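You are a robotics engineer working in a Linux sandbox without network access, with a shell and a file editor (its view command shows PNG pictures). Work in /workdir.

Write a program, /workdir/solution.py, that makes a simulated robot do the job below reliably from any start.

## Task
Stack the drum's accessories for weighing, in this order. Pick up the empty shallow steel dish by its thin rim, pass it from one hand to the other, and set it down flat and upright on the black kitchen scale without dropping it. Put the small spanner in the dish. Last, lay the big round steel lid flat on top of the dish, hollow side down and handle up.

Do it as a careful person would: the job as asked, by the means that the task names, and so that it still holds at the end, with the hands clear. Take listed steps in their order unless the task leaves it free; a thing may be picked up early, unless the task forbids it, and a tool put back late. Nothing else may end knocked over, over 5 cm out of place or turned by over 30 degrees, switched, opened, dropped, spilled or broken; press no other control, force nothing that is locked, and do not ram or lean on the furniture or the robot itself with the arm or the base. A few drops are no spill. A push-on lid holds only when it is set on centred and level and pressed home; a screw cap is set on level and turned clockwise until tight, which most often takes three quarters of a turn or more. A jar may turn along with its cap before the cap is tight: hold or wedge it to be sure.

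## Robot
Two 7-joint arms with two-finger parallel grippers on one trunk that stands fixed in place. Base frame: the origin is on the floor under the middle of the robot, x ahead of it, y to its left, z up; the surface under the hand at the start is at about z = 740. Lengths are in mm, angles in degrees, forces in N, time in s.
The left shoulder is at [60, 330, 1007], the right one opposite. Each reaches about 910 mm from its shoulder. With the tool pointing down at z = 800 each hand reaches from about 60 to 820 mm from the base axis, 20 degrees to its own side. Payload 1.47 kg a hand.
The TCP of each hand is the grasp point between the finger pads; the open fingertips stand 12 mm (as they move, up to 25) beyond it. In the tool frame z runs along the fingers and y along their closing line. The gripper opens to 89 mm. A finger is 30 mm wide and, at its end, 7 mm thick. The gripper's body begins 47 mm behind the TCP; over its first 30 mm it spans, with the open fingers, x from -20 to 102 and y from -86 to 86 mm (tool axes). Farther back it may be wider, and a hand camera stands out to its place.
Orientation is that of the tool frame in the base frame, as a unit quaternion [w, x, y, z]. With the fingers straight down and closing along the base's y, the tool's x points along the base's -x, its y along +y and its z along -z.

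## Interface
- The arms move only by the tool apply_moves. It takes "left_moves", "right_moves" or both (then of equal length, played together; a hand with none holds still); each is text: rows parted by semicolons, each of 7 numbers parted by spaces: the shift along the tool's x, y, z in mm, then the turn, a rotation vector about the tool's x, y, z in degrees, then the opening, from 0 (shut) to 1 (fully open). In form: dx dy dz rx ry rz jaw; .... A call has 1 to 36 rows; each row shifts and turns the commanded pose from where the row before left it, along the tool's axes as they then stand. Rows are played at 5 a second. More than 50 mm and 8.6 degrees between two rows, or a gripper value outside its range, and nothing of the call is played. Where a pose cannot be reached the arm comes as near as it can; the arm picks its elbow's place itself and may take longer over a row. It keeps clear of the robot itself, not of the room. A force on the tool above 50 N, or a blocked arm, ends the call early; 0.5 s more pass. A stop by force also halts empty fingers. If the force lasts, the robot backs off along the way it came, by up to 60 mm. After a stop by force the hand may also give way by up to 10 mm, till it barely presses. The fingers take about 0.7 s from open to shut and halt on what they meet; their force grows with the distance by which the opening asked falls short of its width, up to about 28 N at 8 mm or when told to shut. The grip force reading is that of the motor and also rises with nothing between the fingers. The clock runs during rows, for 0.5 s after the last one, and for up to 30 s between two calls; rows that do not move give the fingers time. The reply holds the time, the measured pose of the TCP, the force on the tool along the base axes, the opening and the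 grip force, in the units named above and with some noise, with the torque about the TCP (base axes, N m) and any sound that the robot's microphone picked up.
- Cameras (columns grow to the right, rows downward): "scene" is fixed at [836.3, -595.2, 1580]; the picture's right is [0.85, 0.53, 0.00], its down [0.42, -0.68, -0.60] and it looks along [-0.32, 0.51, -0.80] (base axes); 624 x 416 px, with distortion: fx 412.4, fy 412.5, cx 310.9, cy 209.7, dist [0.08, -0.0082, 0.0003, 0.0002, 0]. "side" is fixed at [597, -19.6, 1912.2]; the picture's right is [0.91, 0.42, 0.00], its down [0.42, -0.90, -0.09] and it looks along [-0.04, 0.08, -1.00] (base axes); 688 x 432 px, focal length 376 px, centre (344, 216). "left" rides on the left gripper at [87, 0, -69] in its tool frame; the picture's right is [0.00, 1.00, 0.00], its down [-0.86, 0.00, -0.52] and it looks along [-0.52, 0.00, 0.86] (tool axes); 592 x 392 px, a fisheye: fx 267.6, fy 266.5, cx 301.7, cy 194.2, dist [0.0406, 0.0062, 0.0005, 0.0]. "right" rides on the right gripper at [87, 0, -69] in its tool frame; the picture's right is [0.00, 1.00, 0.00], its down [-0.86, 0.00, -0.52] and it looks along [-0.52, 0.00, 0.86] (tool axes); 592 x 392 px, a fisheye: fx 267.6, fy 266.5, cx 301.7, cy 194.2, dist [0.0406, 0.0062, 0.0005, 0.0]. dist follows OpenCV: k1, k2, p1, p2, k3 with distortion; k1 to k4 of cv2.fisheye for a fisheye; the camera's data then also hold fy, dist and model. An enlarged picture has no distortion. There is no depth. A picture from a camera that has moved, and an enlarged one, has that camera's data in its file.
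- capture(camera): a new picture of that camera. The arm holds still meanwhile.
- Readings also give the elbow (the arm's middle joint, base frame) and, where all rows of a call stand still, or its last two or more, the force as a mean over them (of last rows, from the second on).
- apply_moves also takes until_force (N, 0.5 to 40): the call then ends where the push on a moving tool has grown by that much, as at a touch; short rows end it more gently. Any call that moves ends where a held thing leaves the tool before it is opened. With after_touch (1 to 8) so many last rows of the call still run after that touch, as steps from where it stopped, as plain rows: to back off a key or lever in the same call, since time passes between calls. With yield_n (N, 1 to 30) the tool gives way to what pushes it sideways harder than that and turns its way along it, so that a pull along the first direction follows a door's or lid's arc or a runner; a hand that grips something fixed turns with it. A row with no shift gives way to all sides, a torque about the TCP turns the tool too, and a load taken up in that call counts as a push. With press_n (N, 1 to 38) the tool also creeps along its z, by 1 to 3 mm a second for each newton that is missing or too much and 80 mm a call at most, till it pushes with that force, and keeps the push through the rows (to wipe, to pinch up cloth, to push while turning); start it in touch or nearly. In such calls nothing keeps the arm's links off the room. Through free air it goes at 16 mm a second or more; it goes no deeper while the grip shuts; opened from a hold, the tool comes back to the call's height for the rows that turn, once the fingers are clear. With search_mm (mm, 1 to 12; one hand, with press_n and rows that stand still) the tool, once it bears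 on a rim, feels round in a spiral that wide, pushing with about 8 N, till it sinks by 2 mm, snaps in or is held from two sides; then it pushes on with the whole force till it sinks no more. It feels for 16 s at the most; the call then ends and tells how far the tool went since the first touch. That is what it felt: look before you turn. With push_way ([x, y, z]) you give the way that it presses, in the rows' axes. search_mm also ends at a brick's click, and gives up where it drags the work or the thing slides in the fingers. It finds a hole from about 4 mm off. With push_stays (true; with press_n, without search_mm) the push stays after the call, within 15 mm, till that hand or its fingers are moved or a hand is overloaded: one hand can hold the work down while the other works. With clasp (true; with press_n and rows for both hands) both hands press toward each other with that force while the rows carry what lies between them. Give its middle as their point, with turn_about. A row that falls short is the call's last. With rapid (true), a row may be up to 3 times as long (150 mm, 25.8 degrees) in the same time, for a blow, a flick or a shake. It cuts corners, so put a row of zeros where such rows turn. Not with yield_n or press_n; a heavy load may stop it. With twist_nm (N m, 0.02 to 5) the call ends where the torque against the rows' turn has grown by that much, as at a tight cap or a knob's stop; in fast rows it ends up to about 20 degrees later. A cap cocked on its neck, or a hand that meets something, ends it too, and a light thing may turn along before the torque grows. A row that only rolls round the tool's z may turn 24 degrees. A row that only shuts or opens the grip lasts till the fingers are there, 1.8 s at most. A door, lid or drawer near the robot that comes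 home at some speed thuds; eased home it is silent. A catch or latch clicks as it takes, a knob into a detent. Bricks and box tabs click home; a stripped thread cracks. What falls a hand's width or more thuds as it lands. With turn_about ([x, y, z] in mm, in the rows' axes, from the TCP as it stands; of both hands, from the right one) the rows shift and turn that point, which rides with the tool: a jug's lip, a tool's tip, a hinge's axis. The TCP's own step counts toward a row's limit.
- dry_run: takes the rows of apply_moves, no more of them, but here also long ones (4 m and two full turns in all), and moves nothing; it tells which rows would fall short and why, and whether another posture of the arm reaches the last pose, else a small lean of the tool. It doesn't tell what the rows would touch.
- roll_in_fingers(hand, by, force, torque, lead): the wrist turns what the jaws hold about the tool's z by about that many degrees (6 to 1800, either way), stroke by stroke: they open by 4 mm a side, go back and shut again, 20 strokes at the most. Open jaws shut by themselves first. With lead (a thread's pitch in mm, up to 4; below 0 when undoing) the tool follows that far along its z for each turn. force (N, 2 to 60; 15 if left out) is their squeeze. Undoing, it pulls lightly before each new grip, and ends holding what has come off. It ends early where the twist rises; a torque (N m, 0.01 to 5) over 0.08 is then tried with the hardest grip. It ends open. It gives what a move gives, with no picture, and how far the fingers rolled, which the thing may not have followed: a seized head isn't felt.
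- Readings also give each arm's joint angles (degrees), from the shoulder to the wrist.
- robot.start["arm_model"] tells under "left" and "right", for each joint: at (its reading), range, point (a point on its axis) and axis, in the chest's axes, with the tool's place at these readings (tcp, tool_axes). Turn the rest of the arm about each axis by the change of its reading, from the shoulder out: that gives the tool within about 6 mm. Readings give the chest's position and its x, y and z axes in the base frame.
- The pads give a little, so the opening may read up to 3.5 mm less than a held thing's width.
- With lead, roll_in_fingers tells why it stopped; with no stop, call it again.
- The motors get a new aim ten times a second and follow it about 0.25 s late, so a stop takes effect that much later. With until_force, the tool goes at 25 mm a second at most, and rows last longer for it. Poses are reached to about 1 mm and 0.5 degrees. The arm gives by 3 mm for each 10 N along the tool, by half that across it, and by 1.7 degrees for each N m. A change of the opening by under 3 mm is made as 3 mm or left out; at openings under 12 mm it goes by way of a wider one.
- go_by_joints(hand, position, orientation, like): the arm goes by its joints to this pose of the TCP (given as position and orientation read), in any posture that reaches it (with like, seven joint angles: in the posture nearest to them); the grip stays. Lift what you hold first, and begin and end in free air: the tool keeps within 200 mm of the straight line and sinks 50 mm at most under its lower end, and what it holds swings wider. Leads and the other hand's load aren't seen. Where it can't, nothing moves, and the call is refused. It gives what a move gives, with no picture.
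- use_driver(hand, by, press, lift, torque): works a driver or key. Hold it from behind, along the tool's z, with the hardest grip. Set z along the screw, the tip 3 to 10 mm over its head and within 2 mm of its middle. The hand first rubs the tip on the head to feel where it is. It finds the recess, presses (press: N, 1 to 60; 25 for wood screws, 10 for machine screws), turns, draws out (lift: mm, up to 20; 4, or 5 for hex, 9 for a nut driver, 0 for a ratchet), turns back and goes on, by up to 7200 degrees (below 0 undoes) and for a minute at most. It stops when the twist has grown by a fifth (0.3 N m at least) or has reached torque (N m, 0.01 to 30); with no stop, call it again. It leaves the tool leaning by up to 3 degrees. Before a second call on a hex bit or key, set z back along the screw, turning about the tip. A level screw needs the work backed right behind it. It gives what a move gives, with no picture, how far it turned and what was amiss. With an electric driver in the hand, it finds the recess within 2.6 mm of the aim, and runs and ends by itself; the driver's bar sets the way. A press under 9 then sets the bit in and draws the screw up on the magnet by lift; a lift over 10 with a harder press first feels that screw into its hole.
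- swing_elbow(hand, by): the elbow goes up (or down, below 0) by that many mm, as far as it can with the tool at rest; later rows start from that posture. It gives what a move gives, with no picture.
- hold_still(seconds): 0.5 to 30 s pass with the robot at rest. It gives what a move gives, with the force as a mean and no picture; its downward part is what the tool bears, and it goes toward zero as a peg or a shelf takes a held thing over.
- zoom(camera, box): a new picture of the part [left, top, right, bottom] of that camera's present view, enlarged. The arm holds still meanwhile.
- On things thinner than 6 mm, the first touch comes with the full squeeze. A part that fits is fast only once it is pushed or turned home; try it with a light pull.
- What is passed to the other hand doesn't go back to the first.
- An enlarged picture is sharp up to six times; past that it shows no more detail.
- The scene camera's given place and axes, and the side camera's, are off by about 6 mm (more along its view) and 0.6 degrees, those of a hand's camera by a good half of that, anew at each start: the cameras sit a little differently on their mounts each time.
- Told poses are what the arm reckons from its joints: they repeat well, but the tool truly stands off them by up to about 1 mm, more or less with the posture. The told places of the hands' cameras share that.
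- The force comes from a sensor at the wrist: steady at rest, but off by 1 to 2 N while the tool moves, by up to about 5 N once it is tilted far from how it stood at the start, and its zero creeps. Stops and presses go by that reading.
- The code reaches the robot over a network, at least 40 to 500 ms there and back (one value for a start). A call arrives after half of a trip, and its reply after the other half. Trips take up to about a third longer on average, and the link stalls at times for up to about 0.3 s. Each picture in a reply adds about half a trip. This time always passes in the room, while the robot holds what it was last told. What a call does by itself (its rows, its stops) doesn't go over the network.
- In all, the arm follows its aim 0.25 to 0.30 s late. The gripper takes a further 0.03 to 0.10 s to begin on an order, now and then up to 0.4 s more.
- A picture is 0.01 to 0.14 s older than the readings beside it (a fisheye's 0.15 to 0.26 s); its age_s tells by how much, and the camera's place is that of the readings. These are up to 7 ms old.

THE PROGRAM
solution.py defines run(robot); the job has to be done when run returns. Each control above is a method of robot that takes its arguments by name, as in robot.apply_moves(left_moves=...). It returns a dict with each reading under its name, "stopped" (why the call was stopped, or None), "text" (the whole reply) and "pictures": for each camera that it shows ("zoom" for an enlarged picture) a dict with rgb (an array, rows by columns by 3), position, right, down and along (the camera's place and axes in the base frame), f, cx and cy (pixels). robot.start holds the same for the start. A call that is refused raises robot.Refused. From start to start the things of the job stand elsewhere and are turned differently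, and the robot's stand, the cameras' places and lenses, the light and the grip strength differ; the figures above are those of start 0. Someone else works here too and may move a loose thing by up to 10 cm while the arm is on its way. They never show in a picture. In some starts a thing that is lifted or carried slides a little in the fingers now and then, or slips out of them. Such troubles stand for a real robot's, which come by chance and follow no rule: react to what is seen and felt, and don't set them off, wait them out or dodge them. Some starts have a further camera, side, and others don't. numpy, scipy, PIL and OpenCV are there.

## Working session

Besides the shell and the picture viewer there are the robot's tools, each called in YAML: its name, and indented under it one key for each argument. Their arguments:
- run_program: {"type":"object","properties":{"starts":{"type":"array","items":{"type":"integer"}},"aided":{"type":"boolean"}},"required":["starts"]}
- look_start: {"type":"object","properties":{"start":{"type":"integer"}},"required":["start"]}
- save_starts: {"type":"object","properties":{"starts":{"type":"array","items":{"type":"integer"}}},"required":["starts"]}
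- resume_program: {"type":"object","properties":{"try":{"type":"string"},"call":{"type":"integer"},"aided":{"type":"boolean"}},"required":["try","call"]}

Start 0 reads:
clock: 0.0
left_position: [435.2, 157.7, 1017.6]
left_orientation: [0.0, 0.0, 1.0, 0.0]
left_force: [0.0, 0.0, 0.0]
left_wrist_torque: [0.0, 0.0, 0.0]
left_gripper_width: 88.8
left_gripper_force: 0.1
left_joint angles: [39.6, -12.9, -13.7, 121.8, -3.2, 70.8, -152.6]
left_elbow: [56.0, 349.8, 1303.9]
right_position: [422.0, -191.5, 1059.4]
right_orientation: [0.001, 0.001, 1.0, 0.0]
right_force: [0.0, 0.0, 0.0]
right_wrist_torque: [0.0, 0.0, 0.0]
right_gripper_width: 88.8
right_gripper_force: 0.1
right_joint angles: [81.8, -29.6, -47.8, 118.9, -21.7, 82.5, -138.9]
right_elbow: [82.2, -448.1, 1279.0]
chest position: [0.0, 0.0, 1006.9]
chest axes: [[1.0, -0.0002, 0.0], [0.0002, 1.0, 0.0], [0.0, 0.0, 1.0]]
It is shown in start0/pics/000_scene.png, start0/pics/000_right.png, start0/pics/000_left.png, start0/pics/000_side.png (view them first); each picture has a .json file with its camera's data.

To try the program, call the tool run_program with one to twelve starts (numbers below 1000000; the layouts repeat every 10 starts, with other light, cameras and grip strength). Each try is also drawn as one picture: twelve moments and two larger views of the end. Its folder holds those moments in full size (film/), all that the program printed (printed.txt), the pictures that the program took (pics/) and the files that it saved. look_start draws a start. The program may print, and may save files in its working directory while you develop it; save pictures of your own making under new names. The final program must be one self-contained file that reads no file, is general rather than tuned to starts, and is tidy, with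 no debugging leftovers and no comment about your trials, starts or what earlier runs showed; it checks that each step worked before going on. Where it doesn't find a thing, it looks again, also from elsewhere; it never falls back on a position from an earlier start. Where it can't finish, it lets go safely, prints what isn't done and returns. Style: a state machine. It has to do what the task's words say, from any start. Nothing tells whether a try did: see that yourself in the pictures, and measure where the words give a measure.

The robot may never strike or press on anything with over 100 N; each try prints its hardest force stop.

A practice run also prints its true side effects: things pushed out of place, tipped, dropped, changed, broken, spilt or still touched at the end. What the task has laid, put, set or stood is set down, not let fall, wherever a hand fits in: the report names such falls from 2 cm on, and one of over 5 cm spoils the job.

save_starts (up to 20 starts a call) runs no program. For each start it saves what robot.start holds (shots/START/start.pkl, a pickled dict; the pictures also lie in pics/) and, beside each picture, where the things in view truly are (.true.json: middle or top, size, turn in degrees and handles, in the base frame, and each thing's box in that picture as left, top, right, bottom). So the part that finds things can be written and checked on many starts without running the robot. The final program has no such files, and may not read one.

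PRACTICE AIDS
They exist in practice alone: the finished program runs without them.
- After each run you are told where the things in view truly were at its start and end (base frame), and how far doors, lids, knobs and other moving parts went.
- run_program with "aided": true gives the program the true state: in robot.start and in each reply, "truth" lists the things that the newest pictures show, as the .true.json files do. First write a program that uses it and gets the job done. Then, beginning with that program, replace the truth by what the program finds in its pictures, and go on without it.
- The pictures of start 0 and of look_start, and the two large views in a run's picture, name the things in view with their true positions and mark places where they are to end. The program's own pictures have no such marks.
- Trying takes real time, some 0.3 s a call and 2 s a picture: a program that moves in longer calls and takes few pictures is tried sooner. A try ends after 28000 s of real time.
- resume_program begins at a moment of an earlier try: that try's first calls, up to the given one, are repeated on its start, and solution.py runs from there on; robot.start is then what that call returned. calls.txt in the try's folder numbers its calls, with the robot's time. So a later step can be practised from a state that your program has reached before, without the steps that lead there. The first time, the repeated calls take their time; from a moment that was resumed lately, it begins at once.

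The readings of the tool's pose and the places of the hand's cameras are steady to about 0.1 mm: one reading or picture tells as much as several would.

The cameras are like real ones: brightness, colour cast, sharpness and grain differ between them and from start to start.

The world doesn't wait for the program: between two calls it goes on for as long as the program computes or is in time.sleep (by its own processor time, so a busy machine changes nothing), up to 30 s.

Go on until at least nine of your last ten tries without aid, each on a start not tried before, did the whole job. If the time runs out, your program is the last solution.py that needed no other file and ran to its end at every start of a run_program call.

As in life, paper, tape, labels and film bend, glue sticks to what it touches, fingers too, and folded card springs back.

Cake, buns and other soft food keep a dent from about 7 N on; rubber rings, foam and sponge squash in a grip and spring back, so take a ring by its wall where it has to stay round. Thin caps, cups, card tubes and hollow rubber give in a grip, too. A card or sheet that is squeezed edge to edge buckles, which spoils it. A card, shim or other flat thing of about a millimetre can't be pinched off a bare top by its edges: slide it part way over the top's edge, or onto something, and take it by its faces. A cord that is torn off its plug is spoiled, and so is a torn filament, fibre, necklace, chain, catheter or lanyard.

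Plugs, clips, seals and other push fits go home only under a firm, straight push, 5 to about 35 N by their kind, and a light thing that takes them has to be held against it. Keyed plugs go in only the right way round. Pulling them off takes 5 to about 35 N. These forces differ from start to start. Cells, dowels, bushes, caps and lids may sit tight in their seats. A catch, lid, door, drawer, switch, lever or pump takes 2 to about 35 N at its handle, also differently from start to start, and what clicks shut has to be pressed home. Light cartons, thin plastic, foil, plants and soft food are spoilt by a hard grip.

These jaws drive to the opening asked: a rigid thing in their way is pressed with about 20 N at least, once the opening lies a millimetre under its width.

```bash
cd /workdir; ls -laR . | head -50; for f in start0/pics/*.json; do echo $f; cat $f; echo; done; nproc; free -g; python3 -c "import cv2, scipy, numpy; print(cv2.__version__, scipy.__version__, numpy.__version__)"
```

```text
.:
total 16
drwxr-xr-x  4 agent agent 4096 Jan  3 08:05 .
drwxr-xr-x 22 root  root  4096 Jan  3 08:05 ..
drwxr-xr-x  2 agent agent 4096 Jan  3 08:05 pics
drwxr-xr-x  3 agent agent 4096 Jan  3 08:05 start0

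./pics:
total 8
drwxr-xr-x 2 agent agent 4096 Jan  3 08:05 .
drwxr-xr-x 4 agent agent 4096 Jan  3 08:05 ..

./start0:
total 12
drwxr-xr-x 3 agent agent 4096 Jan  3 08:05 .
drwxr-xr-x 4 agent agent 4096 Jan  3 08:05 ..
drwxr-xr-x 2 agent agent 4096 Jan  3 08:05 pics

./start0/pics:
total 1416
drwxr-xr-x 2 agent agent   4096 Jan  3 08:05 .
drwxr-xr-x 3 agent agent   4096 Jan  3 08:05 ..
-rw-r--r-- 1 agent agent    267 Jan  1  1970 000_left.json
-rw-r--r-- 1 agent agent 347818 Jan  1  1970 000_left.png
-rw-r--r-- 1 agent agent    267 Jan  1  1970 000_right.json
-rw-r--r-- 1 agent agent 272715 Jan  1  1970 000_right.png
-rw-r--r-- 1 agent agent    265 Jan  1  1970 000_scene.json
-rw-r--r-- 1 agent agent 347102 Jan  1  1970 000_scene.png
-rw-r--r-- 1 agent agent    195 Jan  1  1970 000_side.json
-rw-r--r-- 1 agent agent 453019 Jan  1  1970 000_side.png
start0/pics/000_left.json
{"position": [349.6, 157.3, 1087.0], "right": [0.0014, 1.0, -0.0006], "down": [0.8561, -0.0009, 0.5167], "along": [0.5167, -0.0013, -0.8561], "f": 267.6, "cx": 301.7, "cy": 194.2, "fy": 266.5, "dist": [0.0406, 0.0062, 0.0005, 0.0], "model": "fisheye", "age_s": 0.201}
start0/pics/000_right.json
{"position": [334.4, -191.7, 1128.7], "right": [0.0038, 1.0, -0.0012], "down": [0.8556, -0.0026, 0.5177], "along": [0.5177, -0.003, -0.8556], "f": 267.6, "cx": 301.7, "cy": 194.2, "fy": 266.5, "dist": [0.0406, 0.0062, 0.0005, 0.0], "model": "fisheye", "age_s": 0.213}
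start0/pics/000_scene.json
{"position": [836.3, -595.2, 1580.0], "right": [0.8496, 0.5275, 0.0], "down": [0.422, -0.6797, -0.6], "along": [-0.3165, 0.5098, -0.8], "f": 412.4, "cx": 310.9, "cy": 209.7, "fy": 412.5, "dist": [0.08, -0.0082, 0.0003, 0.0002, 0], "model": "radial", "age_s": 0.108}
start0/pics/000_side.json
{"position": [597.0, -19.6, 1912.2], "right": [0.9065, 0.4221, 0.0], "down": [0.4204, -0.9028, -0.0906], "along": [-0.0383, 0.0822, -0.9959], "f": 376.0, "cx": 344.0, "cy": 216.0, "age_s": 0.111}
2
               total        used        free      shared  buff/cache   available
Mem:               3           0           3           0           0           3
Swap:              0           0           0
4.12.0 1.16.1 2.3.5
```

View /workdir/start0/pics/000_scene.png

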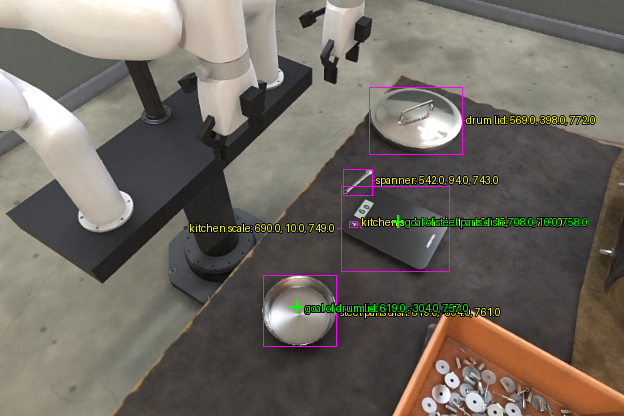

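View /workdir/start0/pics/000_side.png

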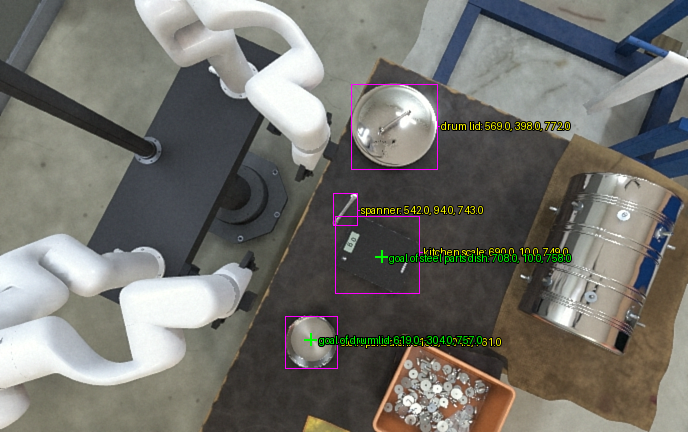

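View /workdir/start0/pics/000_left.png

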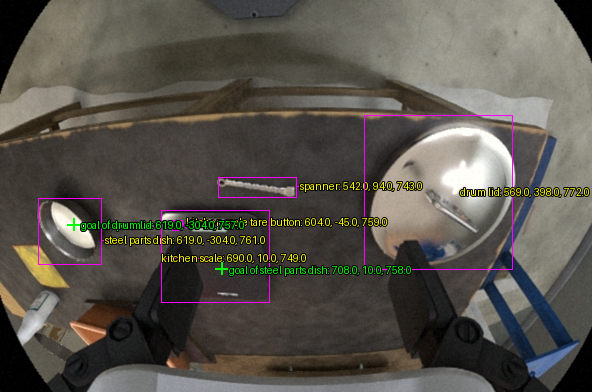

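View /workdir/start0/pics/000_right.png

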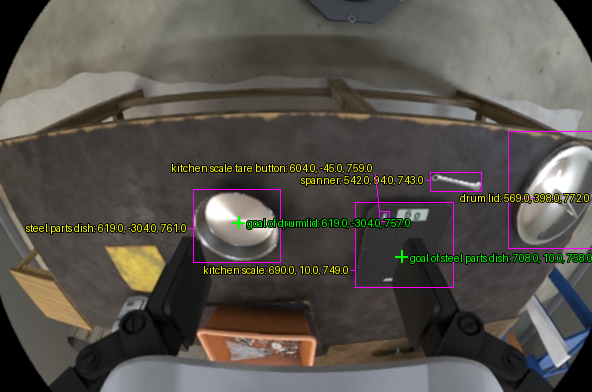

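save_starts:
  starts: [0,1,2,3,4,5,6,7,8,9,10,11,12,13,14,15,16,17,18,19]

```text
shots/0: start.pkl, pics/000_scene.true.json, pics/000_right.true.json, pics/000_left.true.json, pics/000_side.true.json
shots/1: start.pkl, pics/000_scene.true.json, pics/000_right.true.json, pics/000_left.true.json, pics/000_side.true.json
shots/2: start.pkl, pics/000_scene.true.json, pics/000_right.true.json, pics/000_left.true.json, pics/000_side.true.json
shots/3: start.pkl, pics/000_scene.true.json, pics/000_right.true.json, pics/000_left.true.json, pics/000_side.true.json
shots/4: start.pkl, pics/000_scene.true.json, pics/000_right.true.json, pics/000_left.true.json, pics/000_side.true.json
shots/5: start.pkl, pics/000_scene.true.json, pics/000_right.true.json, pics/000_left.true.json, pics/000_side.true.json
shots/6: start.pkl, pics/000_scene.true.json, pics/000_right.true.json, pics/000_left.true.json, pics/000_side.true.json
shots/7: start.pkl, pics/000_scene.true.json, pics/000_right.true.json, pics/000_left.true.json, pics/000_side.true.json
shots/8: start.pkl, pics/000_scene.true.json, pics/000_right.true.json, pics/000_left.true.json, pics/000_side.true.json
shots/9: start.pkl, pics/000_scene.true.json, pics/000_right.true.json, pics/000_left.true.json, pics/000_side.true.json
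shots/10: start.pkl, pics/000_scene.true.json, pics/000_right.true.json, pics/000_left.true.json, pics/000_side.true.json
shots/11: start.pkl, pics/000_scene.true.json, pics/000_right.true.json, pics/000_left.true.json, pics/000_side.true.json
shots/12: start.pkl, pics/000_scene.true.json, pics/000_right.true.json, pics/000_left.true.json, pics/000_side.true.json
shots/13: start.pkl, pics/000_scene.true.json, pics/000_right.true.json, pics/000_left.true.json, pics/000_side.true.json
shots/14: start.pkl, pics/000_scene.true.json, pics/000_right.true.json, pics/000_left.true.json, pics/000_side.true.json
shots/15: start.pkl, pics/000_scene.true.json, pics/000_right.true.json, pics/000_left.true.json, pics/000_side.true.json
shots/16: start.pkl, pics/000_scene.true.json, pics/000_right.true.json, pics/000_left.true.json, pics/000_side.true.json
shots/17: start.pkl, pics/000_scene.true.json, pics/000_right.true.json, pics/000_left.true.json, pics/000_side.true.json
shots/18: start.pkl, pics/000_scene.true.json, pics/000_right.true.json, pics/000_left.true.json, pics/000_side.true.json
shots/19: start.pkl, pics/000_scene.true.json, pics/000_right.true.json, pics/000_left.true.json, pics/000_side.true.json
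```

```bash
cd /workdir; ls shots/0 shots/0/pics; cat shots/0/pics/000_scene.true.json; echo; cat shots/0/pics/000_side.true.json; python3 -c "
import pickle
s=pickle.load(open('shots/0/start.pkl','rb'))
for k,v in s.items():
    if k=='pictures':
        for c,p in v.items(): print(c,{a:(b.shape if a=='rgb' else b) for a,b in p.items()})
    else: print(k,':',v)
"
```

```text
shots/0:
pics
start.pkl

shots/0/pics:
000_left.json
000_left.png
000_left.true.json
000_right.json
000_right.png
000_right.true.json
000_scene.json
000_scene.png
000_scene.true.json
000_side.json
000_side.png
000_side.true.json
{"time_s": 0.0, "things": [{"name": "steel parts dish", "centre": [619.0, -304.0, 761.0], "size": [150.0, 146.0, 42.0], "yaw": -60.0, "tilt": 0, "foot_top_z": [740.0, 782.0], "box": [263, 275, 336, 346]}, {"name": "kitchen scale pan", "top": [708.0, 10.0, 758.0], "size": [146.0, 140.0], "yaw": -90.0}, {"name": "spanner", "centre": [542.0, 94.0, 743.0], "size": [118.0, 18.0, 6.0], "yaw": 80.0, "tilt": 1, "foot_top_z": [739.0, 746.0], "handles": [[543.0, 94.0, 743.0]], "box": [343, 169, 372, 195]}, {"name": "drum lid", "centre": [569.0, 398.0, 772.0], "size": [274.0, 274.0, 65.0], "yaw": -120.0, "tilt": 0, "foot_top_z": [740.0, 805.0], "handles": [[569.0, 398.0, 798.0]], "box": [369, 87, 462, 154]}, {"name": "kitchen scale tare button", "centre": [604.0, -45.0, 759.0], "handles": [[604.0, -45.0, 761.0]], "moves": "slides", "axis": [0.0, 0.0, -1.0], "now": -0.0, "shut_open": [0.0, 2.0], "box": [349, 221, 357, 227]}, {"name": "kitchen scale", "centre": [690.0, 10.0, 749.0], "size": [170.0, 220.0, 18.0], "yaw": -90.0, "tilt": 0, "foot_top_z": [740.0, 758.0], "box": [341, 186, 449, 271]}]}
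{"time_s": 0.0, "things": [{"name": "steel parts dish", "centre": [619.0, -304.0, 761.0], "size": [150.0, 146.0, 42.0], "yaw": -60.0, "tilt": 0, "foot_top_z": [740.0, 782.0], "box": [285, 316, 337, 368]}, {"name": "kitchen scale pan", "top": [708.0, 10.0, 758.0], "size": [146.0, 140.0], "yaw": -90.0}, {"name": "spanner", "centre": [542.0, 94.0, 743.0], "size": [118.0, 18.0, 6.0], "yaw": 80.0, "tilt": 1, "foot_top_z": [739.0, 746.0], "handles": [[543.0, 94.0, 743.0]], "box": [333, 193, 357, 225]}, {"name": "drum lid", "centre": [569.0, 398.0, 772.0], "size": [274.0, 274.0, 65.0], "yaw": -120.0, "tilt": 0, "foot_top_z": [740.0, 805.0], "handles": [[569.0, 398.0, 798.0]], "box": [351, 84, 437, 169]}, {"name": "kitchen scale tare button", "centre": [604.0, -45.0, 759.0], "handles": [[604.0, -45.0, 761.0]], "moves": "slides", "axis": [0.0, 0.0, -1.0], "now": -0.0, "shut_open": [0.0, 2.0]}, {"name": "kitchen scale", "centre": [690.0, 10.0, 749.0], "size": [170.0, 220.0, 18.0], "yaw": -90.0, "tilt": 0, "foot_top_z": [740.0, 758.0], "box": [335, 216, 419, 293]}]}stopped : None
text : clock: 0.0
left_position: [435.2, 157.7, 1017.6]
left_orientation: [0.0, 0.0, 1.0, 0.0]
left_force: [0.0, 0.0, 0.0]
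left_wrist_torque: [0.0, 0.0, 0.0]
left_gripper_width: 88.8
left_gripper_force: 0.1
left_joint angles: [39.6, -12.9, -13.7, 121.8, -3.2, 70.8, -152.6]
left_elbow: [56.0, 349.8, 1303.9]
right_position: [422.0, -191.5, 1059.4]
right_orientation: [0.001, 0.001, 1.0, 0.0]
right_force: [0.0, 0.0, 0.0]
right_wrist_torque: [0.0, 0.0, 0.0]
right_gripper_width: 88.8
right_gripper_force: 0.1
right_joint angles: [81.8, -29.6, -47.8, 118.9, -21.7, 82.5, -138.9]
right_elbow: [82.2, -448.1, 1279.0]
chest position: [0.0, 0.0, 1006.9]
chest axes: [[1.0, -0.0002, 0.0], [0.0002, 1.0, 0.0], [0.0, 0.0, 1.0]]
clock : 0.0
left_position : [435.2, 157.7, 1017.6]
left_orientation : [0.0, 0.0, 1.0, 0.0]
left_force : [0.0, 0.0, 0.0]
left_wrist_torque : [0.0, 0.0, 0.0]
left_gripper_width : 88.8
left_gripper_force : 0.1
left_joint angles : [39.6, -12.9, -13.7, 121.8, -3.2, 70.8, -152.6]
left_elbow : [56.0, 349.8, 1303.9]
right_position : [422.0, -191.5, 1059.4]
right_orientation : [0.001, 0.001, 1.0, 0.0]
right_force : [0.0, 0.0, 0.0]
right_wrist_torque : [0.0, 0.0, 0.0]
right_gripper_width : 88.8
right_gripper_force : 0.1
right_joint angles : [81.8, -29.6, -47.8, 118.9, -21.7, 82.5, -138.9]
right_elbow : [82.2, -448.1, 1279.0]
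chest position : [0.0, 0.0, 1006.9]
chest axes : [[1.0, -0.0002, 0.0], [0.0002, 1.0, 0.0], [0.0, 0.0, 1.0]]
scene {'position': array([ 836.3, -595.2, 1580. ]), 'right': array([0.8496, 0.5275, 0.    ]), 'down': array([ 0.422 , -0.6797, -0.6   ]), 'along': array([-0.3165,  0.5098, -0.8   ]), 'f': 412.4, 'cx': 310.9, 'cy': 209.7, 'fy': 412.5, 'dist': array([ 0.08  , -0.0082,  0.0003,  0.0002,  0.    ]), 'model': 'radial', 'age_s': 0.108, 'rgb': (416, 624, 3)}
right {'position': array([ 334.4, -191.7, 1128.7]), 'right': array([ 0.0038,  1.    , -0.0012]), 'down': array([ 0.8556, -0.0026,  0.5177]), 'along': array([ 0.5177, -0.003 , -0.8556]), 'f': 267.6, 'cx': 301.7, 'cy': 194.2, 'fy': 266.5, 'dist': array([0.0406, 0.0062, 0.0005, 0.    ]), 'model': 'fisheye', 'age_s': 0.213, 'rgb': (392, 592, 3)}
left {'position': array([ 349.6,  157.3, 1087. ]), 'right': array([ 1.4e-03,  1.0e+00, -6.0e-04]), 'down': array([ 0.8561, -0.0009,  0.5167]), 'along': array([ 0.5167, -0.0013, -0.8561]), 'f': 267.6, 'cx': 301.7, 'cy': 194.2, 'fy': 266.5, 'dist': array([0.0406, 0.0062, 0.0005, 0.    ]), 'model': 'fisheye', 'age_s': 0.201, 'rgb': (392, 592, 3)}
side {'position': array([ 597. ,  -19.6, 1912.2]), 'right': array([0.9065, 0.4221, 0.    ]), 'down': array([ 0.4204, -0.9028, -0.0906]), 'along': array([-0.0383,  0.0822, -0.9959]), 'f': 376.0, 'cx': 344.0, 'cy': 216.0, 'age_s': 0.111, 'rgb': (432, 688, 3)}
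arm_model : {'left': {'at': [39.64, -12.91, -13.65, 121.83, -3.2, 70.76, -152.62], 'range': [[-175.0, 175.0], [-116.0, 118.0], [-175.0, 175.0], [-3.0, 181.0], [-175.0, 175.0], [-95.0, 178.0], [-175.0, 175.0]], 'point': [[60.0, 330.0, 0.0], [60.0, 330.0, 0.0], [9.6, 371.8, 285.6], [55.8, 349.6, 297.0], [367.6, 193.0, 257.2], [367.6, 193.0, 257.2], [435.0, 158.1, 160.2]], 'axis': [[0.0, 0.0, -1.0], [0.6379, 0.7701, 0.0], [0.1721, -0.1426, -0.9747], [0.4428, 0.8951, -0.0527], [-0.8384, 0.4341, 0.3295], [0.4598, 0.888, 0.0], [0.0, 0.0, 1.0]], 'slides': [False, False, False, False, False, False, False], 'tcp': [435.1, 158.1, 10.4], 'tool_axes': [[-1.0, -0.0001, 0.0], [-0.0001, 1.0, 0.0], [0.0, 0.0, -1.0]]}, 'right': {'at': [81.83, -29.59, -47.79, 118.91, -21.71, 82.52, -138.88], 'range': [[-175.0, 175.0], [-116.0, 118.0], [-175.0, 175.0], [-3.0, 181.0], [-175.0, 175.0], [-95.0, 178.0], [-175.0, 175.0]], 'point': [[60.0, -330.0, 0.0], [60.0, -330.0, 0.0], [39.4, -473.2, 254.8], [82.3, -448.4, 272.2], [364.5, -241.1, 299.1], [364.5, -241.1, 299.1], [421.9, -191.3, 202.2]], 'axis': [[0.0, 0.0, 1.0], [-0.9899, 0.1421, 0.0], [-0.0702, -0.4888, 0.8696], [-0.5735, 0.733, 0.3658], [0.7485, 0.6503, -0.1299], [-0.656, 0.7548, -0.0011], [0.001, -0.0006, -1.0]], 'slides': [False, False, False, False, False, False, False], 'tcp': [422.1, -191.4, 52.4], 'tool_axes': [[-1.0, 0.0022, -0.001], [0.0022, 1.0, -0.0006], [0.001, -0.0006, -1.0]]}}
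```

```bash
cd /workdir; python3 -c "
import json,pickle,glob
for i in range(20):
    s=pickle.load(open(f'shots/{i}/start.pkl','rb'))
    print(i, list(s['pictures']), s['left_position'], s['right_position'], s['chest position'], s['pictures']['scene']['position'])
    seen={}
    for f in glob.glob(f'shots/{i}/pics/*.true.json'):
        d=json.load(open(f))
        for t in (d if isinstance(d,list) else d.get('things',[])):
            seen[t['name']]=t
    for n,t in sorted(seen.items()): print('   ',{k:v for k,v in t.items() if k!='box'})
"
```

```text
0 ['scene', 'right', 'left', 'side'] [435.2, 157.7, 1017.6] [422.0, -191.5, 1059.4] [0.0, 0.0, 1006.9] [ 836.3 -595.2 1580. ]
    {'name': 'drum lid', 'centre': [569.0, 398.0, 772.0], 'size': [274.0, 274.0, 65.0], 'yaw': -120.0, 'tilt': 0, 'foot_top_z': [740.0, 805.0], 'handles': [[569.0, 398.0, 798.0]]}
    {'name': 'kitchen scale', 'centre': [690.0, 10.0, 749.0], 'size': [170.0, 220.0, 18.0], 'yaw': -90.0, 'tilt': 0, 'foot_top_z': [740.0, 758.0]}
    {'name': 'kitchen scale pan', 'top': [708.0, 10.0, 758.0], 'size': [146.0, 140.0], 'yaw': -90.0}
    {'name': 'kitchen scale tare button', 'centre': [604.0, -45.0, 759.0], 'handles': [[604.0, -45.0, 761.0]], 'moves': 'slides', 'axis': [0.0, 0.0, -1.0], 'now': -0.0, 'shut_open': [0.0, 2.0]}
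    {'name': 'spanner', 'centre': [542.0, 94.0, 743.0], 'size': [118.0, 18.0, 6.0], 'yaw': 80.0, 'tilt': 1, 'foot_top_z': [739.0, 746.0], 'handles': [[543.0, 94.0, 743.0]]}
    {'name': 'steel parts dish', 'centre': [619.0, -304.0, 761.0], 'size': [150.0, 146.0, 42.0], 'yaw': -60.0, 'tilt': 0, 'foot_top_z': [740.0, 782.0]}
1 ['scene', 'right', 'left', 'side'] [516.3, 99.0, 1009.5] [433.6, -293.9, 1038.7] [-0.1, 0.1, 1007.1] [1315.1 -131.1 1443.3]
    {'name': 'drum lid', 'centre': [600.0, 330.0, 772.0], 'size': [274.0, 274.0, 65.0], 'yaw': -143.0, 'tilt': 0, 'foot_top_z': [740.0, 805.0], 'handles': [[600.0, 330.0, 798.0]]}
    {'name': 'kitchen scale', 'centre': [690.0, -40.0, 749.0], 'size': [170.0, 220.0, 18.0], 'yaw': -90.0, 'tilt': 0, 'foot_top_z': [740.0, 758.0]}
    {'name': 'kitchen scale pan', 'top': [708.0, -40.0, 758.0], 'size': [146.0, 140.0], 'yaw': -90.0}
    {'name': 'kitchen scale tare button', 'centre': [604.0, -95.0, 759.0], 'handles': [[604.0, -95.0, 761.0]], 'moves': 'slides', 'axis': [0.0, 0.0, -1.0], 'now': -0.0, 'shut_open': [0.0, 2.0]}
    {'name': 'spanner', 'centre': [442.0, -168.0, 743.0], 'size': [118.0, 18.0, 6.0], 'yaw': 94.0, 'tilt': 1, 'foot_top_z': [739.0, 746.0], 'handles': [[442.0, -168.0, 743.0]]}
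    {'name': 'steel parts dish', 'centre': [608.0, -322.0, 761.0], 'size': [150.0, 146.0, 42.0], 'yaw': -142.0, 'tilt': 0, 'foot_top_z': [740.0, 782.0]}
2 ['scene', 'right', 'left', 'side'] [443.7, 131.0, 1053.4] [381.5, -261.9, 1085.0] [-0.1, 0.0, 1007.1] [1163.   118.7 1665.8]
    {'name': 'drum lid', 'centre': [585.0, 400.0, 772.0], 'size': [274.0, 274.0, 65.0], 'yaw': -134.0, 'tilt': 0, 'foot_top_z': [740.0, 805.0], 'handles': [[585.0, 400.0, 798.0]]}
    {'name': 'kitchen scale', 'centre': [690.0, -40.0, 749.0], 'size': [170.0, 220.0, 18.0], 'yaw': -90.0, 'tilt': 0, 'foot_top_z': [740.0, 758.0]}
    {'name': 'kitchen scale pan', 'top': [708.0, -40.0, 758.0], 'size': [146.0, 140.0], 'yaw': -90.0}
    {'name': 'kitchen scale tare button', 'centre': [604.0, -95.0, 759.0], 'handles': [[604.0, -95.0, 761.0]], 'moves': 'slides', 'axis': [0.0, 0.0, -1.0], 'now': -0.0, 'shut_open': [0.0, 2.0]}
    {'name': 'spanner', 'centre': [470.0, 90.0, 743.0], 'size': [118.0, 18.0, 6.0], 'yaw': 44.0, 'tilt': 1, 'foot_top_z': [739.0, 746.0], 'handles': [[471.0, 90.0, 743.0]]}
    {'name': 'steel parts dish', 'centre': [573.0, -311.0, 761.0], 'size': [150.0, 146.0, 42.0], 'yaw': -158.0, 'tilt': 0, 'foot_top_z': [740.0, 782.0]}
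3 ['scene', 'right', 'left', 'side'] [390.3, 33.9, 1053.7] [451.5, -422.9, 1091.6] [0.0, 0.1, 1006.9] [1175.9 -322.1 1406.4]
    {'name': 'drum lid', 'centre': [456.0, 392.0, 772.0], 'size': [274.0, 274.0, 65.0], 'yaw': 100.0, 'tilt': 0, 'foot_top_z': [740.0, 805.0], 'handles': [[456.0, 392.0, 798.0]]}
    {'name': 'kitchen scale', 'centre': [590.0, -40.0, 749.0], 'size': [170.0, 220.0, 18.0], 'yaw': -90.0, 'tilt': 0, 'foot_top_z': [740.0, 758.0]}
    {'name': 'kitchen scale pan', 'top': [608.0, -40.0, 758.0], 'size': [146.0, 140.0], 'yaw': -90.0}
    {'name': 'kitchen scale tare button', 'centre': [504.0, -95.0, 759.0], 'handles': [[504.0, -95.0, 761.0]], 'moves': 'slides', 'axis': [0.0, 0.0, -1.0], 'now': -0.0, 'shut_open': [0.0, 2.0]}
    {'name': 'spanner', 'centre': [378.0, -16.0, 743.0], 'size': [118.0, 18.0, 6.0], 'yaw': 17.0, 'tilt': 1, 'foot_top_z': [739.0, 746.0], 'handles': [[379.0, -16.0, 743.0]]}
    {'name': 'steel parts dish', 'centre': [441.0, -353.0, 761.0], 'size': [150.0, 146.0, 42.0], 'yaw': 110.0, 'tilt': 0, 'foot_top_z': [740.0, 782.0]}
4 ['scene', 'right', 'left', 'side'] [467.9, 219.4, 1019.6] [427.4, -177.2, 1023.8] [-0.1, 0.1, 1006.9] [ 855.2  585.1 1681.3]
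    {'name': 'drum lid', 'centre': [562.0, 394.0, 772.0], 'size': [274.0, 274.0, 65.0], 'yaw': -40.0, 'tilt': 0, 'foot_top_z': [740.0, 805.0], 'handles': [[562.0, 394.0, 798.0]]}
    {'name': 'kitchen scale', 'centre': [640.0, 10.0, 749.0], 'size': [170.0, 220.0, 18.0], 'yaw': -90.0, 'tilt': 0, 'foot_top_z': [740.0, 758.0]}
    {'name': 'kitchen scale pan', 'top': [658.0, 10.0, 758.0], 'size': [146.0, 140.0], 'yaw': -90.0}
    {'name': 'kitchen scale tare button', 'centre': [554.0, -45.0, 759.0], 'handles': [[554.0, -45.0, 761.0]], 'moves': 'slides', 'axis': [0.0, 0.0, -1.0], 'now': -0.0, 'shut_open': [0.0, 2.0]}
    {'name': 'spanner', 'centre': [440.0, -17.0, 743.0], 'size': [118.0, 18.0, 6.0], 'yaw': 171.0, 'tilt': 1, 'foot_top_z': [739.0, 746.0], 'handles': [[440.0, -17.0, 743.0]]}
    {'name': 'steel parts dish', 'centre': [592.0, -196.0, 761.0], 'size': [150.0, 146.0, 42.0], 'yaw': 15.0, 'tilt': 0, 'foot_top_z': [740.0, 782.0]}
5 ['scene', 'right', 'left', 'side'] [458.1, 66.1, 1016.1] [381.2, -261.8, 1078.3] [0.1, -0.0, 1007.0] [1123.9  364.  1605.2]
    {'name': 'drum lid', 'centre': [602.0, 342.0, 772.0], 'size': [274.0, 274.0, 65.0], 'yaw': 163.0, 'tilt': 0, 'foot_top_z': [740.0, 805.0], 'handles': [[602.0, 342.0, 798.0]]}
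    {'name': 'kitchen scale', 'centre': [640.0, 10.0, 749.0], 'size': [170.0, 220.0, 18.0], 'yaw': -90.0, 'tilt': 0, 'foot_top_z': [740.0, 758.0]}
    {'name': 'kitchen scale pan', 'top': [658.0, 10.0, 758.0], 'size': [146.0, 140.0], 'yaw': -90.0}
    {'name': 'kitchen scale tare button', 'centre': [554.0, -45.0, 759.0], 'handles': [[554.0, -45.0, 761.0]], 'moves': 'slides', 'axis': [0.0, 0.0, -1.0], 'now': -0.0, 'shut_open': [0.0, 2.0]}
    {'name': 'spanner', 'centre': [403.0, -248.0, 743.0], 'size': [118.0, 18.0, 6.0], 'yaw': -71.0, 'tilt': 1, 'foot_top_z': [739.0, 746.0], 'handles': [[403.0, -249.0, 743.0]]}
    {'name': 'steel parts dish', 'centre': [594.0, -357.0, 761.0], 'size': [150.0, 146.0, 42.0], 'yaw': 126.0, 'tilt': 0, 'foot_top_z': [740.0, 782.0]}
6 ['scene', 'right', 'left', 'side'] [390.1, 37.0, 1051.0] [427.8, -342.6, 1073.4] [-0.0, 0.1, 1007.0] [ 848.4  444.2 1746.8]
    {'name': 'drum lid', 'centre': [527.0, 400.0, 772.0], 'size': [274.0, 274.0, 65.0], 'yaw': 91.0, 'tilt': 0, 'foot_top_z': [740.0, 805.0], 'handles': [[527.0, 400.0, 798.0]]}
    {'name': 'kitchen scale', 'centre': [640.0, -40.0, 749.0], 'size': [170.0, 220.0, 18.0], 'yaw': -90.0, 'tilt': 0, 'foot_top_z': [740.0, 758.0]}
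    {'name': 'kitchen scale pan', 'top': [658.0, -40.0, 758.0], 'size': [146.0, 140.0], 'yaw': -90.0}
    {'name': 'kitchen scale tare button', 'centre': [554.0, -95.0, 759.0], 'handles': [[554.0, -95.0, 761.0]], 'moves': 'slides', 'axis': [0.0, 0.0, -1.0], 'now': -0.0, 'shut_open': [0.0, 2.0]}
    {'name': 'spanner', 'centre': [407.0, 46.0, 743.0], 'size': [118.0, 18.0, 6.0], 'yaw': 77.0, 'tilt': 1, 'foot_top_z': [739.0, 746.0], 'handles': [[408.0, 46.0, 743.0]]}
    {'name': 'steel parts dish', 'centre': [522.0, -368.0, 761.0], 'size': [150.0, 146.0, 42.0], 'yaw': -134.0, 'tilt': 0, 'foot_top_z': [740.0, 782.0]}
7 ['scene', 'right', 'left', 'side'] [388.1, 55.6, 1083.3] [472.4, -380.9, 995.9] [0.0, -0.1, 1007.0] [1147.   539.2 1495.7]
    {'name': 'drum lid', 'centre': [516.0, 407.0, 772.0], 'size': [274.0, 274.0, 65.0], 'yaw': -107.0, 'tilt': 0, 'foot_top_z': [740.0, 805.0], 'handles': [[516.0, 407.0, 798.0]]}
    {'name': 'kitchen scale', 'centre': [640.0, -40.0, 749.0], 'size': [170.0, 220.0, 18.0], 'yaw': -90.0, 'tilt': 0, 'foot_top_z': [740.0, 758.0]}
    {'name': 'kitchen scale pan', 'top': [658.0, -40.0, 758.0], 'size': [146.0, 140.0], 'yaw': -90.0}
    {'name': 'kitchen scale tare button', 'centre': [554.0, -95.0, 759.0], 'handles': [[554.0, -95.0, 761.0]], 'moves': 'slides', 'axis': [0.0, 0.0, -1.0], 'now': -0.0, 'shut_open': [0.0, 2.0]}
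    {'name': 'polishing cloth', 'centre': [743.0, -632.0, 741.0], 'corners': [[828.0, -702.0, 741.0], [811.0, -546.0, 741.0], [654.0, -560.0, 742.0], [671.0, -716.0, 741.0]], 'top_z': 743.0, 'own_corners': [[654.0, -560.0, 742.0], [671.0, -716.0, 741.0], [828.0, -702.0, 741.0], [811.0, -546.0, 741.0]], 'lies_open': 1.0}
    {'name': 'spanner', 'centre': [563.0, -218.0, 743.0], 'size': [118.0, 18.0, 6.0], 'yaw': -92.0, 'tilt': 1, 'foot_top_z': [739.0, 746.0], 'handles': [[563.0, -219.0, 743.0]]}
    {'name': 'steel parts dish', 'centre': [484.0, -379.0, 761.0], 'size': [150.0, 146.0, 42.0], 'yaw': 170.0, 'tilt': 0, 'foot_top_z': [740.0, 782.0]}
8 ['scene', 'right', 'left', 'side'] [387.4, 57.3, 1061.8] [428.0, -400.2, 1100.3] [0.0, -0.1, 1007.0] [1284.2  295.9 1505.3]
    {'name': 'drum lid', 'centre': [501.0, 393.0, 772.0], 'size': [274.0, 274.0, 65.0], 'yaw': -86.0, 'tilt': 0, 'foot_top_z': [740.0, 805.0], 'handles': [[501.0, 393.0, 798.0]]}
    {'name': 'kitchen scale', 'centre': [640.0, -40.0, 749.0], 'size': [170.0, 220.0, 18.0], 'yaw': -90.0, 'tilt': 0, 'foot_top_z': [740.0, 758.0]}
    {'name': 'kitchen scale pan', 'top': [658.0, -40.0, 758.0], 'size': [146.0, 140.0], 'yaw': -90.0}
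    {'name': 'kitchen scale tare button', 'centre': [554.0, -95.0, 759.0], 'handles': [[554.0, -95.0, 761.0]], 'moves': 'slides', 'axis': [0.0, 0.0, -1.0], 'now': -0.0, 'shut_open': [0.0, 2.0]}
    {'name': 'spanner', 'centre': [508.0, -229.0, 743.0], 'size': [118.0, 18.0, 6.0], 'yaw': 134.0, 'tilt': 1, 'foot_top_z': [739.0, 746.0], 'handles': [[508.0, -228.0, 743.0]]}
    {'name': 'steel parts dish', 'centre': [600.0, -391.0, 761.0], 'size': [150.0, 146.0, 42.0], 'yaw': -68.0, 'tilt': 0, 'foot_top_z': [740.0, 782.0]}
9 ['scene', 'right', 'left', 'side'] [444.3, 129.7, 1034.4] [429.4, -171.8, 1036.5] [-0.1, 0.1, 1006.9] [ 820.7 -521.8 1543.2]
    {'name': 'drum lid', 'centre': [544.0, 452.0, 772.0], 'size': [274.0, 274.0, 65.0], 'yaw': 179.0, 'tilt': 0, 'foot_top_z': [740.0, 805.0], 'handles': [[544.0, 452.0, 798.0]]}
    {'name': 'kitchen scale', 'centre': [590.0, 10.0, 749.0], 'size': [170.0, 220.0, 18.0], 'yaw': -90.0, 'tilt': 0, 'foot_top_z': [740.0, 758.0]}
    {'name': 'kitchen scale pan', 'top': [608.0, 10.0, 758.0], 'size': [146.0, 140.0], 'yaw': -90.0}
    {'name': 'kitchen scale tare button', 'centre': [504.0, -45.0, 759.0], 'handles': [[504.0, -45.0, 761.0]], 'moves': 'slides', 'axis': [0.0, 0.0, -1.0], 'now': -0.0, 'shut_open': [0.0, 2.0]}
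    {'name': 'spanner', 'centre': [429.0, 94.0, 743.0], 'size': [118.0, 18.0, 6.0], 'yaw': -59.0, 'tilt': 1, 'foot_top_z': [739.0, 746.0], 'handles': [[429.0, 93.0, 743.0]]}
    {'name': 'steel parts dish', 'centre': [574.0, -223.0, 761.0], 'size': [150.0, 146.0, 42.0], 'yaw': -115.0, 'tilt': 0, 'foot_top_z': [740.0, 782.0]}
10 ['scene', 'right', 'left', 'side'] [436.0, 154.8, 1059.5] [462.8, -277.6, 1018.9] [-0.0, -0.1, 1006.9] [1029.4  378.9 1738.5]
    {'name': 'drum lid', 'centre': [569.0, 398.0, 772.0], 'size': [274.0, 274.0, 65.0], 'yaw': -120.0, 'tilt': 0, 'foot_top_z': [740.0, 805.0], 'handles': [[569.0, 398.0, 798.0]]}
    {'name': 'kitchen scale', 'centre': [690.0, 10.0, 749.0], 'size': [170.0, 220.0, 18.0], 'yaw': -90.0, 'tilt': 0, 'foot_top_z': [740.0, 758.0]}
    {'name': 'kitchen scale pan', 'top': [708.0, 10.0, 758.0], 'size': [146.0, 140.0], 'yaw': -90.0}
    {'name': 'kitchen scale tare button', 'centre': [604.0, -45.0, 759.0], 'handles': [[604.0, -45.0, 761.0]], 'moves': 'slides', 'axis': [0.0, 0.0, -1.0], 'now': -0.0, 'shut_open': [0.0, 2.0]}
    {'name': 'spanner', 'centre': [542.0, 94.0, 743.0], 'size': [118.0, 18.0, 6.0], 'yaw': 80.0, 'tilt': 1, 'foot_top_z': [739.0, 746.0], 'handles': [[543.0, 94.0, 743.0]]}
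    {'name': 'steel parts dish', 'centre': [619.0, -304.0, 761.0], 'size': [150.0, 146.0, 42.0], 'yaw': -60.0, 'tilt': 0, 'foot_top_z': [740.0, 782.0]}
11 ['scene', 'right', 'left', 'side'] [459.0, 61.4, 1014.1] [469.0, -406.6, 1095.8] [-0.0, -0.0, 1006.8] [1154.7 -227.3 1605.7]
    {'name': 'drum lid', 'centre': [600.0, 330.0, 772.0], 'size': [274.0, 274.0, 65.0], 'yaw': -143.0, 'tilt': 0, 'foot_top_z': [740.0, 805.0], 'handles': [[600.0, 330.0, 798.0]]}
    {'name': 'kitchen scale', 'centre': [690.0, -40.0, 749.0], 'size': [170.0, 220.0, 18.0], 'yaw': -90.0, 'tilt': 0, 'foot_top_z': [740.0, 758.0]}
    {'name': 'kitchen scale pan', 'top': [708.0, -40.0, 758.0], 'size': [146.0, 140.0], 'yaw': -90.0}
    {'name': 'kitchen scale tare button', 'centre': [604.0, -95.0, 759.0], 'handles': [[604.0, -95.0, 761.0]], 'moves': 'slides', 'axis': [0.0, 0.0, -1.0], 'now': -0.0, 'shut_open': [0.0, 2.0]}
    {'name': 'spanner', 'centre': [442.0, -168.0, 743.0], 'size': [118.0, 18.0, 6.0], 'yaw': 94.0, 'tilt': 1, 'foot_top_z': [739.0, 746.0], 'handles': [[442.0, -167.0, 743.0]]}
    {'name': 'steel parts dish', 'centre': [608.0, -322.0, 761.0], 'size': [150.0, 146.0, 42.0], 'yaw': -142.0, 'tilt': 0, 'foot_top_z': [740.0, 782.0]}
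12 ['scene', 'right', 'left', 'side'] [367.3, 136.6, 1101.1] [415.4, -204.5, 1049.9] [0.1, -0.1, 1007.0] [ 990.2 -478.2 1574.5]
    {'name': 'drum lid', 'centre': [585.0, 400.0, 772.0], 'size': [274.0, 274.0, 65.0], 'yaw': -134.0, 'tilt': 0, 'foot_top_z': [740.0, 805.0], 'handles': [[585.0, 400.0, 798.0]]}
    {'name': 'kitchen scale', 'centre': [690.0, -40.0, 749.0], 'size': [170.0, 220.0, 18.0], 'yaw': -90.0, 'tilt': 0, 'foot_top_z': [740.0, 758.0]}
    {'name': 'kitchen scale pan', 'top': [708.0, -40.0, 758.0], 'size': [146.0, 140.0], 'yaw': -90.0}
    {'name': 'kitchen scale tare button', 'centre': [604.0, -95.0, 759.0], 'handles': [[604.0, -95.0, 761.0]], 'moves': 'slides', 'axis': [0.0, 0.0, -1.0], 'now': -0.0, 'shut_open': [0.0, 2.0]}
    {'name': 'spanner', 'centre': [470.0, 90.0, 743.0], 'size': [118.0, 18.0, 6.0], 'yaw': 44.0, 'tilt': 1, 'foot_top_z': [739.0, 746.0], 'handles': [[471.0, 90.0, 743.0]]}
    {'name': 'steel parts dish', 'centre': [573.0, -311.0, 761.0], 'size': [150.0, 146.0, 42.0], 'yaw': -158.0, 'tilt': 0, 'foot_top_z': [740.0, 782.0]}
13 ['scene', 'right', 'left', 'side'] [491.5, 119.6, 1004.8] [430.8, -314.9, 1037.0] [0.1, -0.1, 1007.1] [1202.6  380.2 1394.2]
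    {'name': 'drum lid', 'centre': [456.0, 392.0, 772.0], 'size': [274.0, 274.0, 65.0], 'yaw': 100.0, 'tilt': 0, 'foot_top_z': [740.0, 805.0], 'handles': [[456.0, 392.0, 798.0]]}
    {'name': 'kitchen scale', 'centre': [590.0, -40.0, 749.0], 'size': [170.0, 220.0, 18.0], 'yaw': -90.0, 'tilt': 0, 'foot_top_z': [740.0, 758.0]}
    {'name': 'kitchen scale pan', 'top': [608.0, -40.0, 758.0], 'size': [146.0, 140.0], 'yaw': -90.0}
    {'name': 'kitchen scale tare button', 'centre': [504.0, -95.0, 759.0], 'handles': [[504.0, -95.0, 761.0]], 'moves': 'slides', 'axis': [0.0, 0.0, -1.0], 'now': -0.0, 'shut_open': [0.0, 2.0]}
    {'name': 'spanner', 'centre': [378.0, -16.0, 743.0], 'size': [118.0, 18.0, 6.0], 'yaw': 17.0, 'tilt': 1, 'foot_top_z': [739.0, 746.0], 'handles': [[379.0, -16.0, 743.0]]}
    {'name': 'steel parts dish', 'centre': [441.0, -353.0, 761.0], 'size': [150.0, 146.0, 42.0], 'yaw': 110.0, 'tilt': 0, 'foot_top_z': [740.0, 782.0]}
14 ['scene', 'right', 'left', 'side'] [421.3, 191.4, 1035.0] [433.1, -163.8, 1038.3] [0.0, 0.1, 1007.1] [ 969.9 1011.2 1766.1]
    {'name': 'drum lid', 'centre': [562.0, 394.0, 772.0], 'size': [274.0, 274.0, 65.0], 'yaw': -40.0, 'tilt': 0, 'foot_top_z': [740.0, 805.0], 'handles': [[562.0, 394.0, 798.0]]}
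    {'name': 'kitchen scale', 'centre': [640.0, 10.0, 749.0], 'size': [170.0, 220.0, 18.0], 'yaw': -90.0, 'tilt': 0, 'foot_top_z': [740.0, 758.0]}
    {'name': 'kitchen scale pan', 'top': [658.0, 10.0, 758.0], 'size': [146.0, 140.0], 'yaw': -90.0}
    {'name': 'kitchen scale tare button', 'centre': [554.0, -45.0, 759.0], 'handles': [[554.0, -45.0, 761.0]], 'moves': 'slides', 'axis': [0.0, 0.0, -1.0], 'now': -0.0, 'shut_open': [0.0, 2.0]}
    {'name': 'spanner', 'centre': [440.0, -17.0, 743.0], 'size': [118.0, 18.0, 6.0], 'yaw': 171.0, 'tilt': 1, 'foot_top_z': [739.0, 746.0], 'handles': [[440.0, -17.0, 743.0]]}
    {'name': 'steel parts dish', 'centre': [592.0, -196.0, 761.0], 'size': [150.0, 146.0, 42.0], 'yaw': 15.0, 'tilt': 0, 'foot_top_z': [740.0, 782.0]}
15 ['scene', 'right', 'left', 'side'] [462.4, 25.5, 995.6] [414.4, -275.5, 1089.5] [0.0, 0.0, 1007.2] [1183.1  305.9 1570.7]
    {'name': 'drum lid', 'centre': [602.0, 342.0, 772.0], 'size': [274.0, 274.0, 65.0], 'yaw': 163.0, 'tilt': 0, 'foot_top_z': [740.0, 805.0], 'handles': [[602.0, 342.0, 798.0]]}
    {'name': 'kitchen scale', 'centre': [640.0, 10.0, 749.0], 'size': [170.0, 220.0, 18.0], 'yaw': -90.0, 'tilt': 0, 'foot_top_z': [740.0, 758.0]}
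    {'name': 'kitchen scale pan', 'top': [658.0, 10.0, 758.0], 'size': [146.0, 140.0], 'yaw': -90.0}
    {'name': 'kitchen scale tare button', 'centre': [554.0, -45.0, 759.0], 'handles': [[554.0, -45.0, 761.0]], 'moves': 'slides', 'axis': [0.0, 0.0, -1.0], 'now': -0.0, 'shut_open': [0.0, 2.0]}
    {'name': 'spanner', 'centre': [403.0, -248.0, 743.0], 'size': [118.0, 18.0, 6.0], 'yaw': -71.0, 'tilt': 1, 'foot_top_z': [739.0, 746.0], 'handles': [[403.0, -249.0, 743.0]]}
    {'name': 'steel parts dish', 'centre': [594.0, -357.0, 761.0], 'size': [150.0, 146.0, 42.0], 'yaw': 126.0, 'tilt': 0, 'foot_top_z': [740.0, 782.0]}
16 ['scene', 'right', 'left', 'side'] [458.5, 60.5, 1014.6] [474.8, -364.1, 1023.1] [0.1, -0.2, 1006.9] [ 968.   437.1 1679.8]
    {'name': 'drum lid', 'centre': [527.0, 400.0, 772.0], 'size': [274.0, 274.0, 65.0], 'yaw': 91.0, 'tilt': 0, 'foot_top_z': [740.0, 805.0], 'handles': [[527.0, 400.0, 798.0]]}
    {'name': 'kitchen scale', 'centre': [640.0, -40.0, 749.0], 'size': [170.0, 220.0, 18.0], 'yaw': -90.0, 'tilt': 0, 'foot_top_z': [740.0, 758.0]}
    {'name': 'kitchen scale pan', 'top': [658.0, -40.0, 758.0], 'size': [146.0, 140.0], 'yaw': -90.0}
    {'name': 'kitchen scale tare button', 'centre': [554.0, -95.0, 759.0], 'handles': [[554.0, -95.0, 761.0]], 'moves': 'slides', 'axis': [0.0, 0.0, -1.0], 'now': -0.0, 'shut_open': [0.0, 2.0]}
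    {'name': 'spanner', 'centre': [407.0, 46.0, 743.0], 'size': [118.0, 18.0, 6.0], 'yaw': 77.0, 'tilt': 1, 'foot_top_z': [739.0, 746.0], 'handles': [[408.0, 46.0, 743.0]]}
    {'name': 'steel parts dish', 'centre': [522.0, -368.0, 761.0], 'size': [150.0, 146.0, 42.0], 'yaw': -134.0, 'tilt': 0, 'foot_top_z': [740.0, 782.0]}
17 ['scene', 'right', 'left', 'side'] [494.4, 88.3, 1065.8] [364.3, -285.2, 1093.2] [0.2, 0.1, 1007.2] [1115.6  -82.8 1686.6]
    {'name': 'drum lid', 'centre': [516.0, 407.0, 772.0], 'size': [274.0, 274.0, 65.0], 'yaw': -107.0, 'tilt': 0, 'foot_top_z': [740.0, 805.0], 'handles': [[516.0, 407.0, 798.0]]}
    {'name': 'kitchen scale', 'centre': [640.0, -40.0, 749.0], 'size': [170.0, 220.0, 18.0], 'yaw': -90.0, 'tilt': 0, 'foot_top_z': [740.0, 758.0]}
    {'name': 'kitchen scale pan', 'top': [658.0, -40.0, 758.0], 'size': [146.0, 140.0], 'yaw': -90.0}
    {'name': 'kitchen scale tare button', 'centre': [554.0, -95.0, 759.0], 'handles': [[554.0, -95.0, 761.0]], 'moves': 'slides', 'axis': [0.0, 0.0, -1.0], 'now': -0.0, 'shut_open': [0.0, 2.0]}
    {'name': 'spanner', 'centre': [563.0, -218.0, 743.0], 'size': [118.0, 18.0, 6.0], 'yaw': -92.0, 'tilt': 1, 'foot_top_z': [739.0, 746.0], 'handles': [[563.0, -219.0, 743.0]]}
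    {'name': 'steel parts dish', 'centre': [484.0, -379.0, 761.0], 'size': [150.0, 146.0, 42.0], 'yaw': 170.0, 'tilt': 0, 'foot_top_z': [740.0, 782.0]}
18 ['scene', 'right', 'left', 'side'] [388.2, 52.0, 1061.2] [418.1, -284.8, 1057.6] [-0.1, -0.1, 1007.0] [ 745.  -676.5 1616. ]
    {'name': 'drum lid', 'centre': [501.0, 393.0, 772.0], 'size': [274.0, 274.0, 65.0], 'yaw': -86.0, 'tilt': 0, 'foot_top_z': [740.0, 805.0], 'handles': [[501.0, 393.0, 798.0]]}
    {'name': 'kitchen scale', 'centre': [640.0, -40.0, 749.0], 'size': [170.0, 220.0, 18.0], 'yaw': -90.0, 'tilt': 0, 'foot_top_z': [740.0, 758.0]}
    {'name': 'kitchen scale pan', 'top': [658.0, -40.0, 758.0], 'size': [146.0, 140.0], 'yaw': -90.0}
    {'name': 'kitchen scale tare button', 'centre': [554.0, -95.0, 759.0], 'handles': [[554.0, -95.0, 761.0]], 'moves': 'slides', 'axis': [0.0, 0.0, -1.0], 'now': -0.0, 'shut_open': [0.0, 2.0]}
    {'name': 'spanner', 'centre': [508.0, -229.0, 743.0], 'size': [118.0, 18.0, 6.0], 'yaw': 134.0, 'tilt': 1, 'foot_top_z': [739.0, 746.0], 'handles': [[508.0, -228.0, 743.0]]}
    {'name': 'steel parts dish', 'centre': [600.0, -391.0, 761.0], 'size': [150.0, 146.0, 42.0], 'yaw': -68.0, 'tilt': 0, 'foot_top_z': [740.0, 782.0]}
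19 ['scene', 'right', 'left', 'side'] [459.3, 201.7, 1077.6] [461.5, -261.2, 1020.8] [-0.2, 0.0, 1007.1] [1380.7    2.5 1850.7]
    {'name': 'drum lid', 'centre': [544.0, 452.0, 772.0], 'size': [274.0, 274.0, 65.0], 'yaw': 179.0, 'tilt': 0, 'foot_top_z': [740.0, 805.0], 'handles': [[544.0, 452.0, 798.0]]}
    {'name': 'kitchen scale', 'centre': [590.0, 10.0, 749.0], 'size': [170.0, 220.0, 18.0], 'yaw': -90.0, 'tilt': 0, 'foot_top_z': [740.0, 758.0]}
    {'name': 'kitchen scale pan', 'top': [608.0, 10.0, 758.0], 'size': [146.0, 140.0], 'yaw': -90.0}
    {'name': 'kitchen scale tare button', 'centre': [504.0, -45.0, 759.0], 'handles': [[504.0, -45.0, 761.0]], 'moves': 'slides', 'axis': [0.0, 0.0, -1.0], 'now': -0.0, 'shut_open': [0.0, 2.0]}
    {'name': 'spanner', 'centre': [429.0, 94.0, 743.0], 'size': [118.0, 18.0, 6.0], 'yaw': -59.0, 'tilt': 1, 'foot_top_z': [739.0, 746.0], 'handles': [[429.0, 93.0, 743.0]]}
    {'name': 'steel parts dish', 'centre': [574.0, -223.0, 761.0], 'size': [150.0, 146.0, 42.0], 'yaw': -115.0, 'tilt': 0, 'foot_top_z': [740.0, 782.0]}
    {'name': 'washer', 'centre': [804.0, -383.0, 760.0], 'size': [26.0, 26.0, 2.0], 'yaw': -90.0, 'tilt': 0, 'foot_top_z': [759.0, 760.0]}
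    {'name': 'wide washer', 'centre': [822.0, -295.0, 766.0], 'size': [32.0, 32.0, 2.0], 'yaw': -88.0, 'tilt': 24, 'foot_top_z': [756.0, 776.0]}
```

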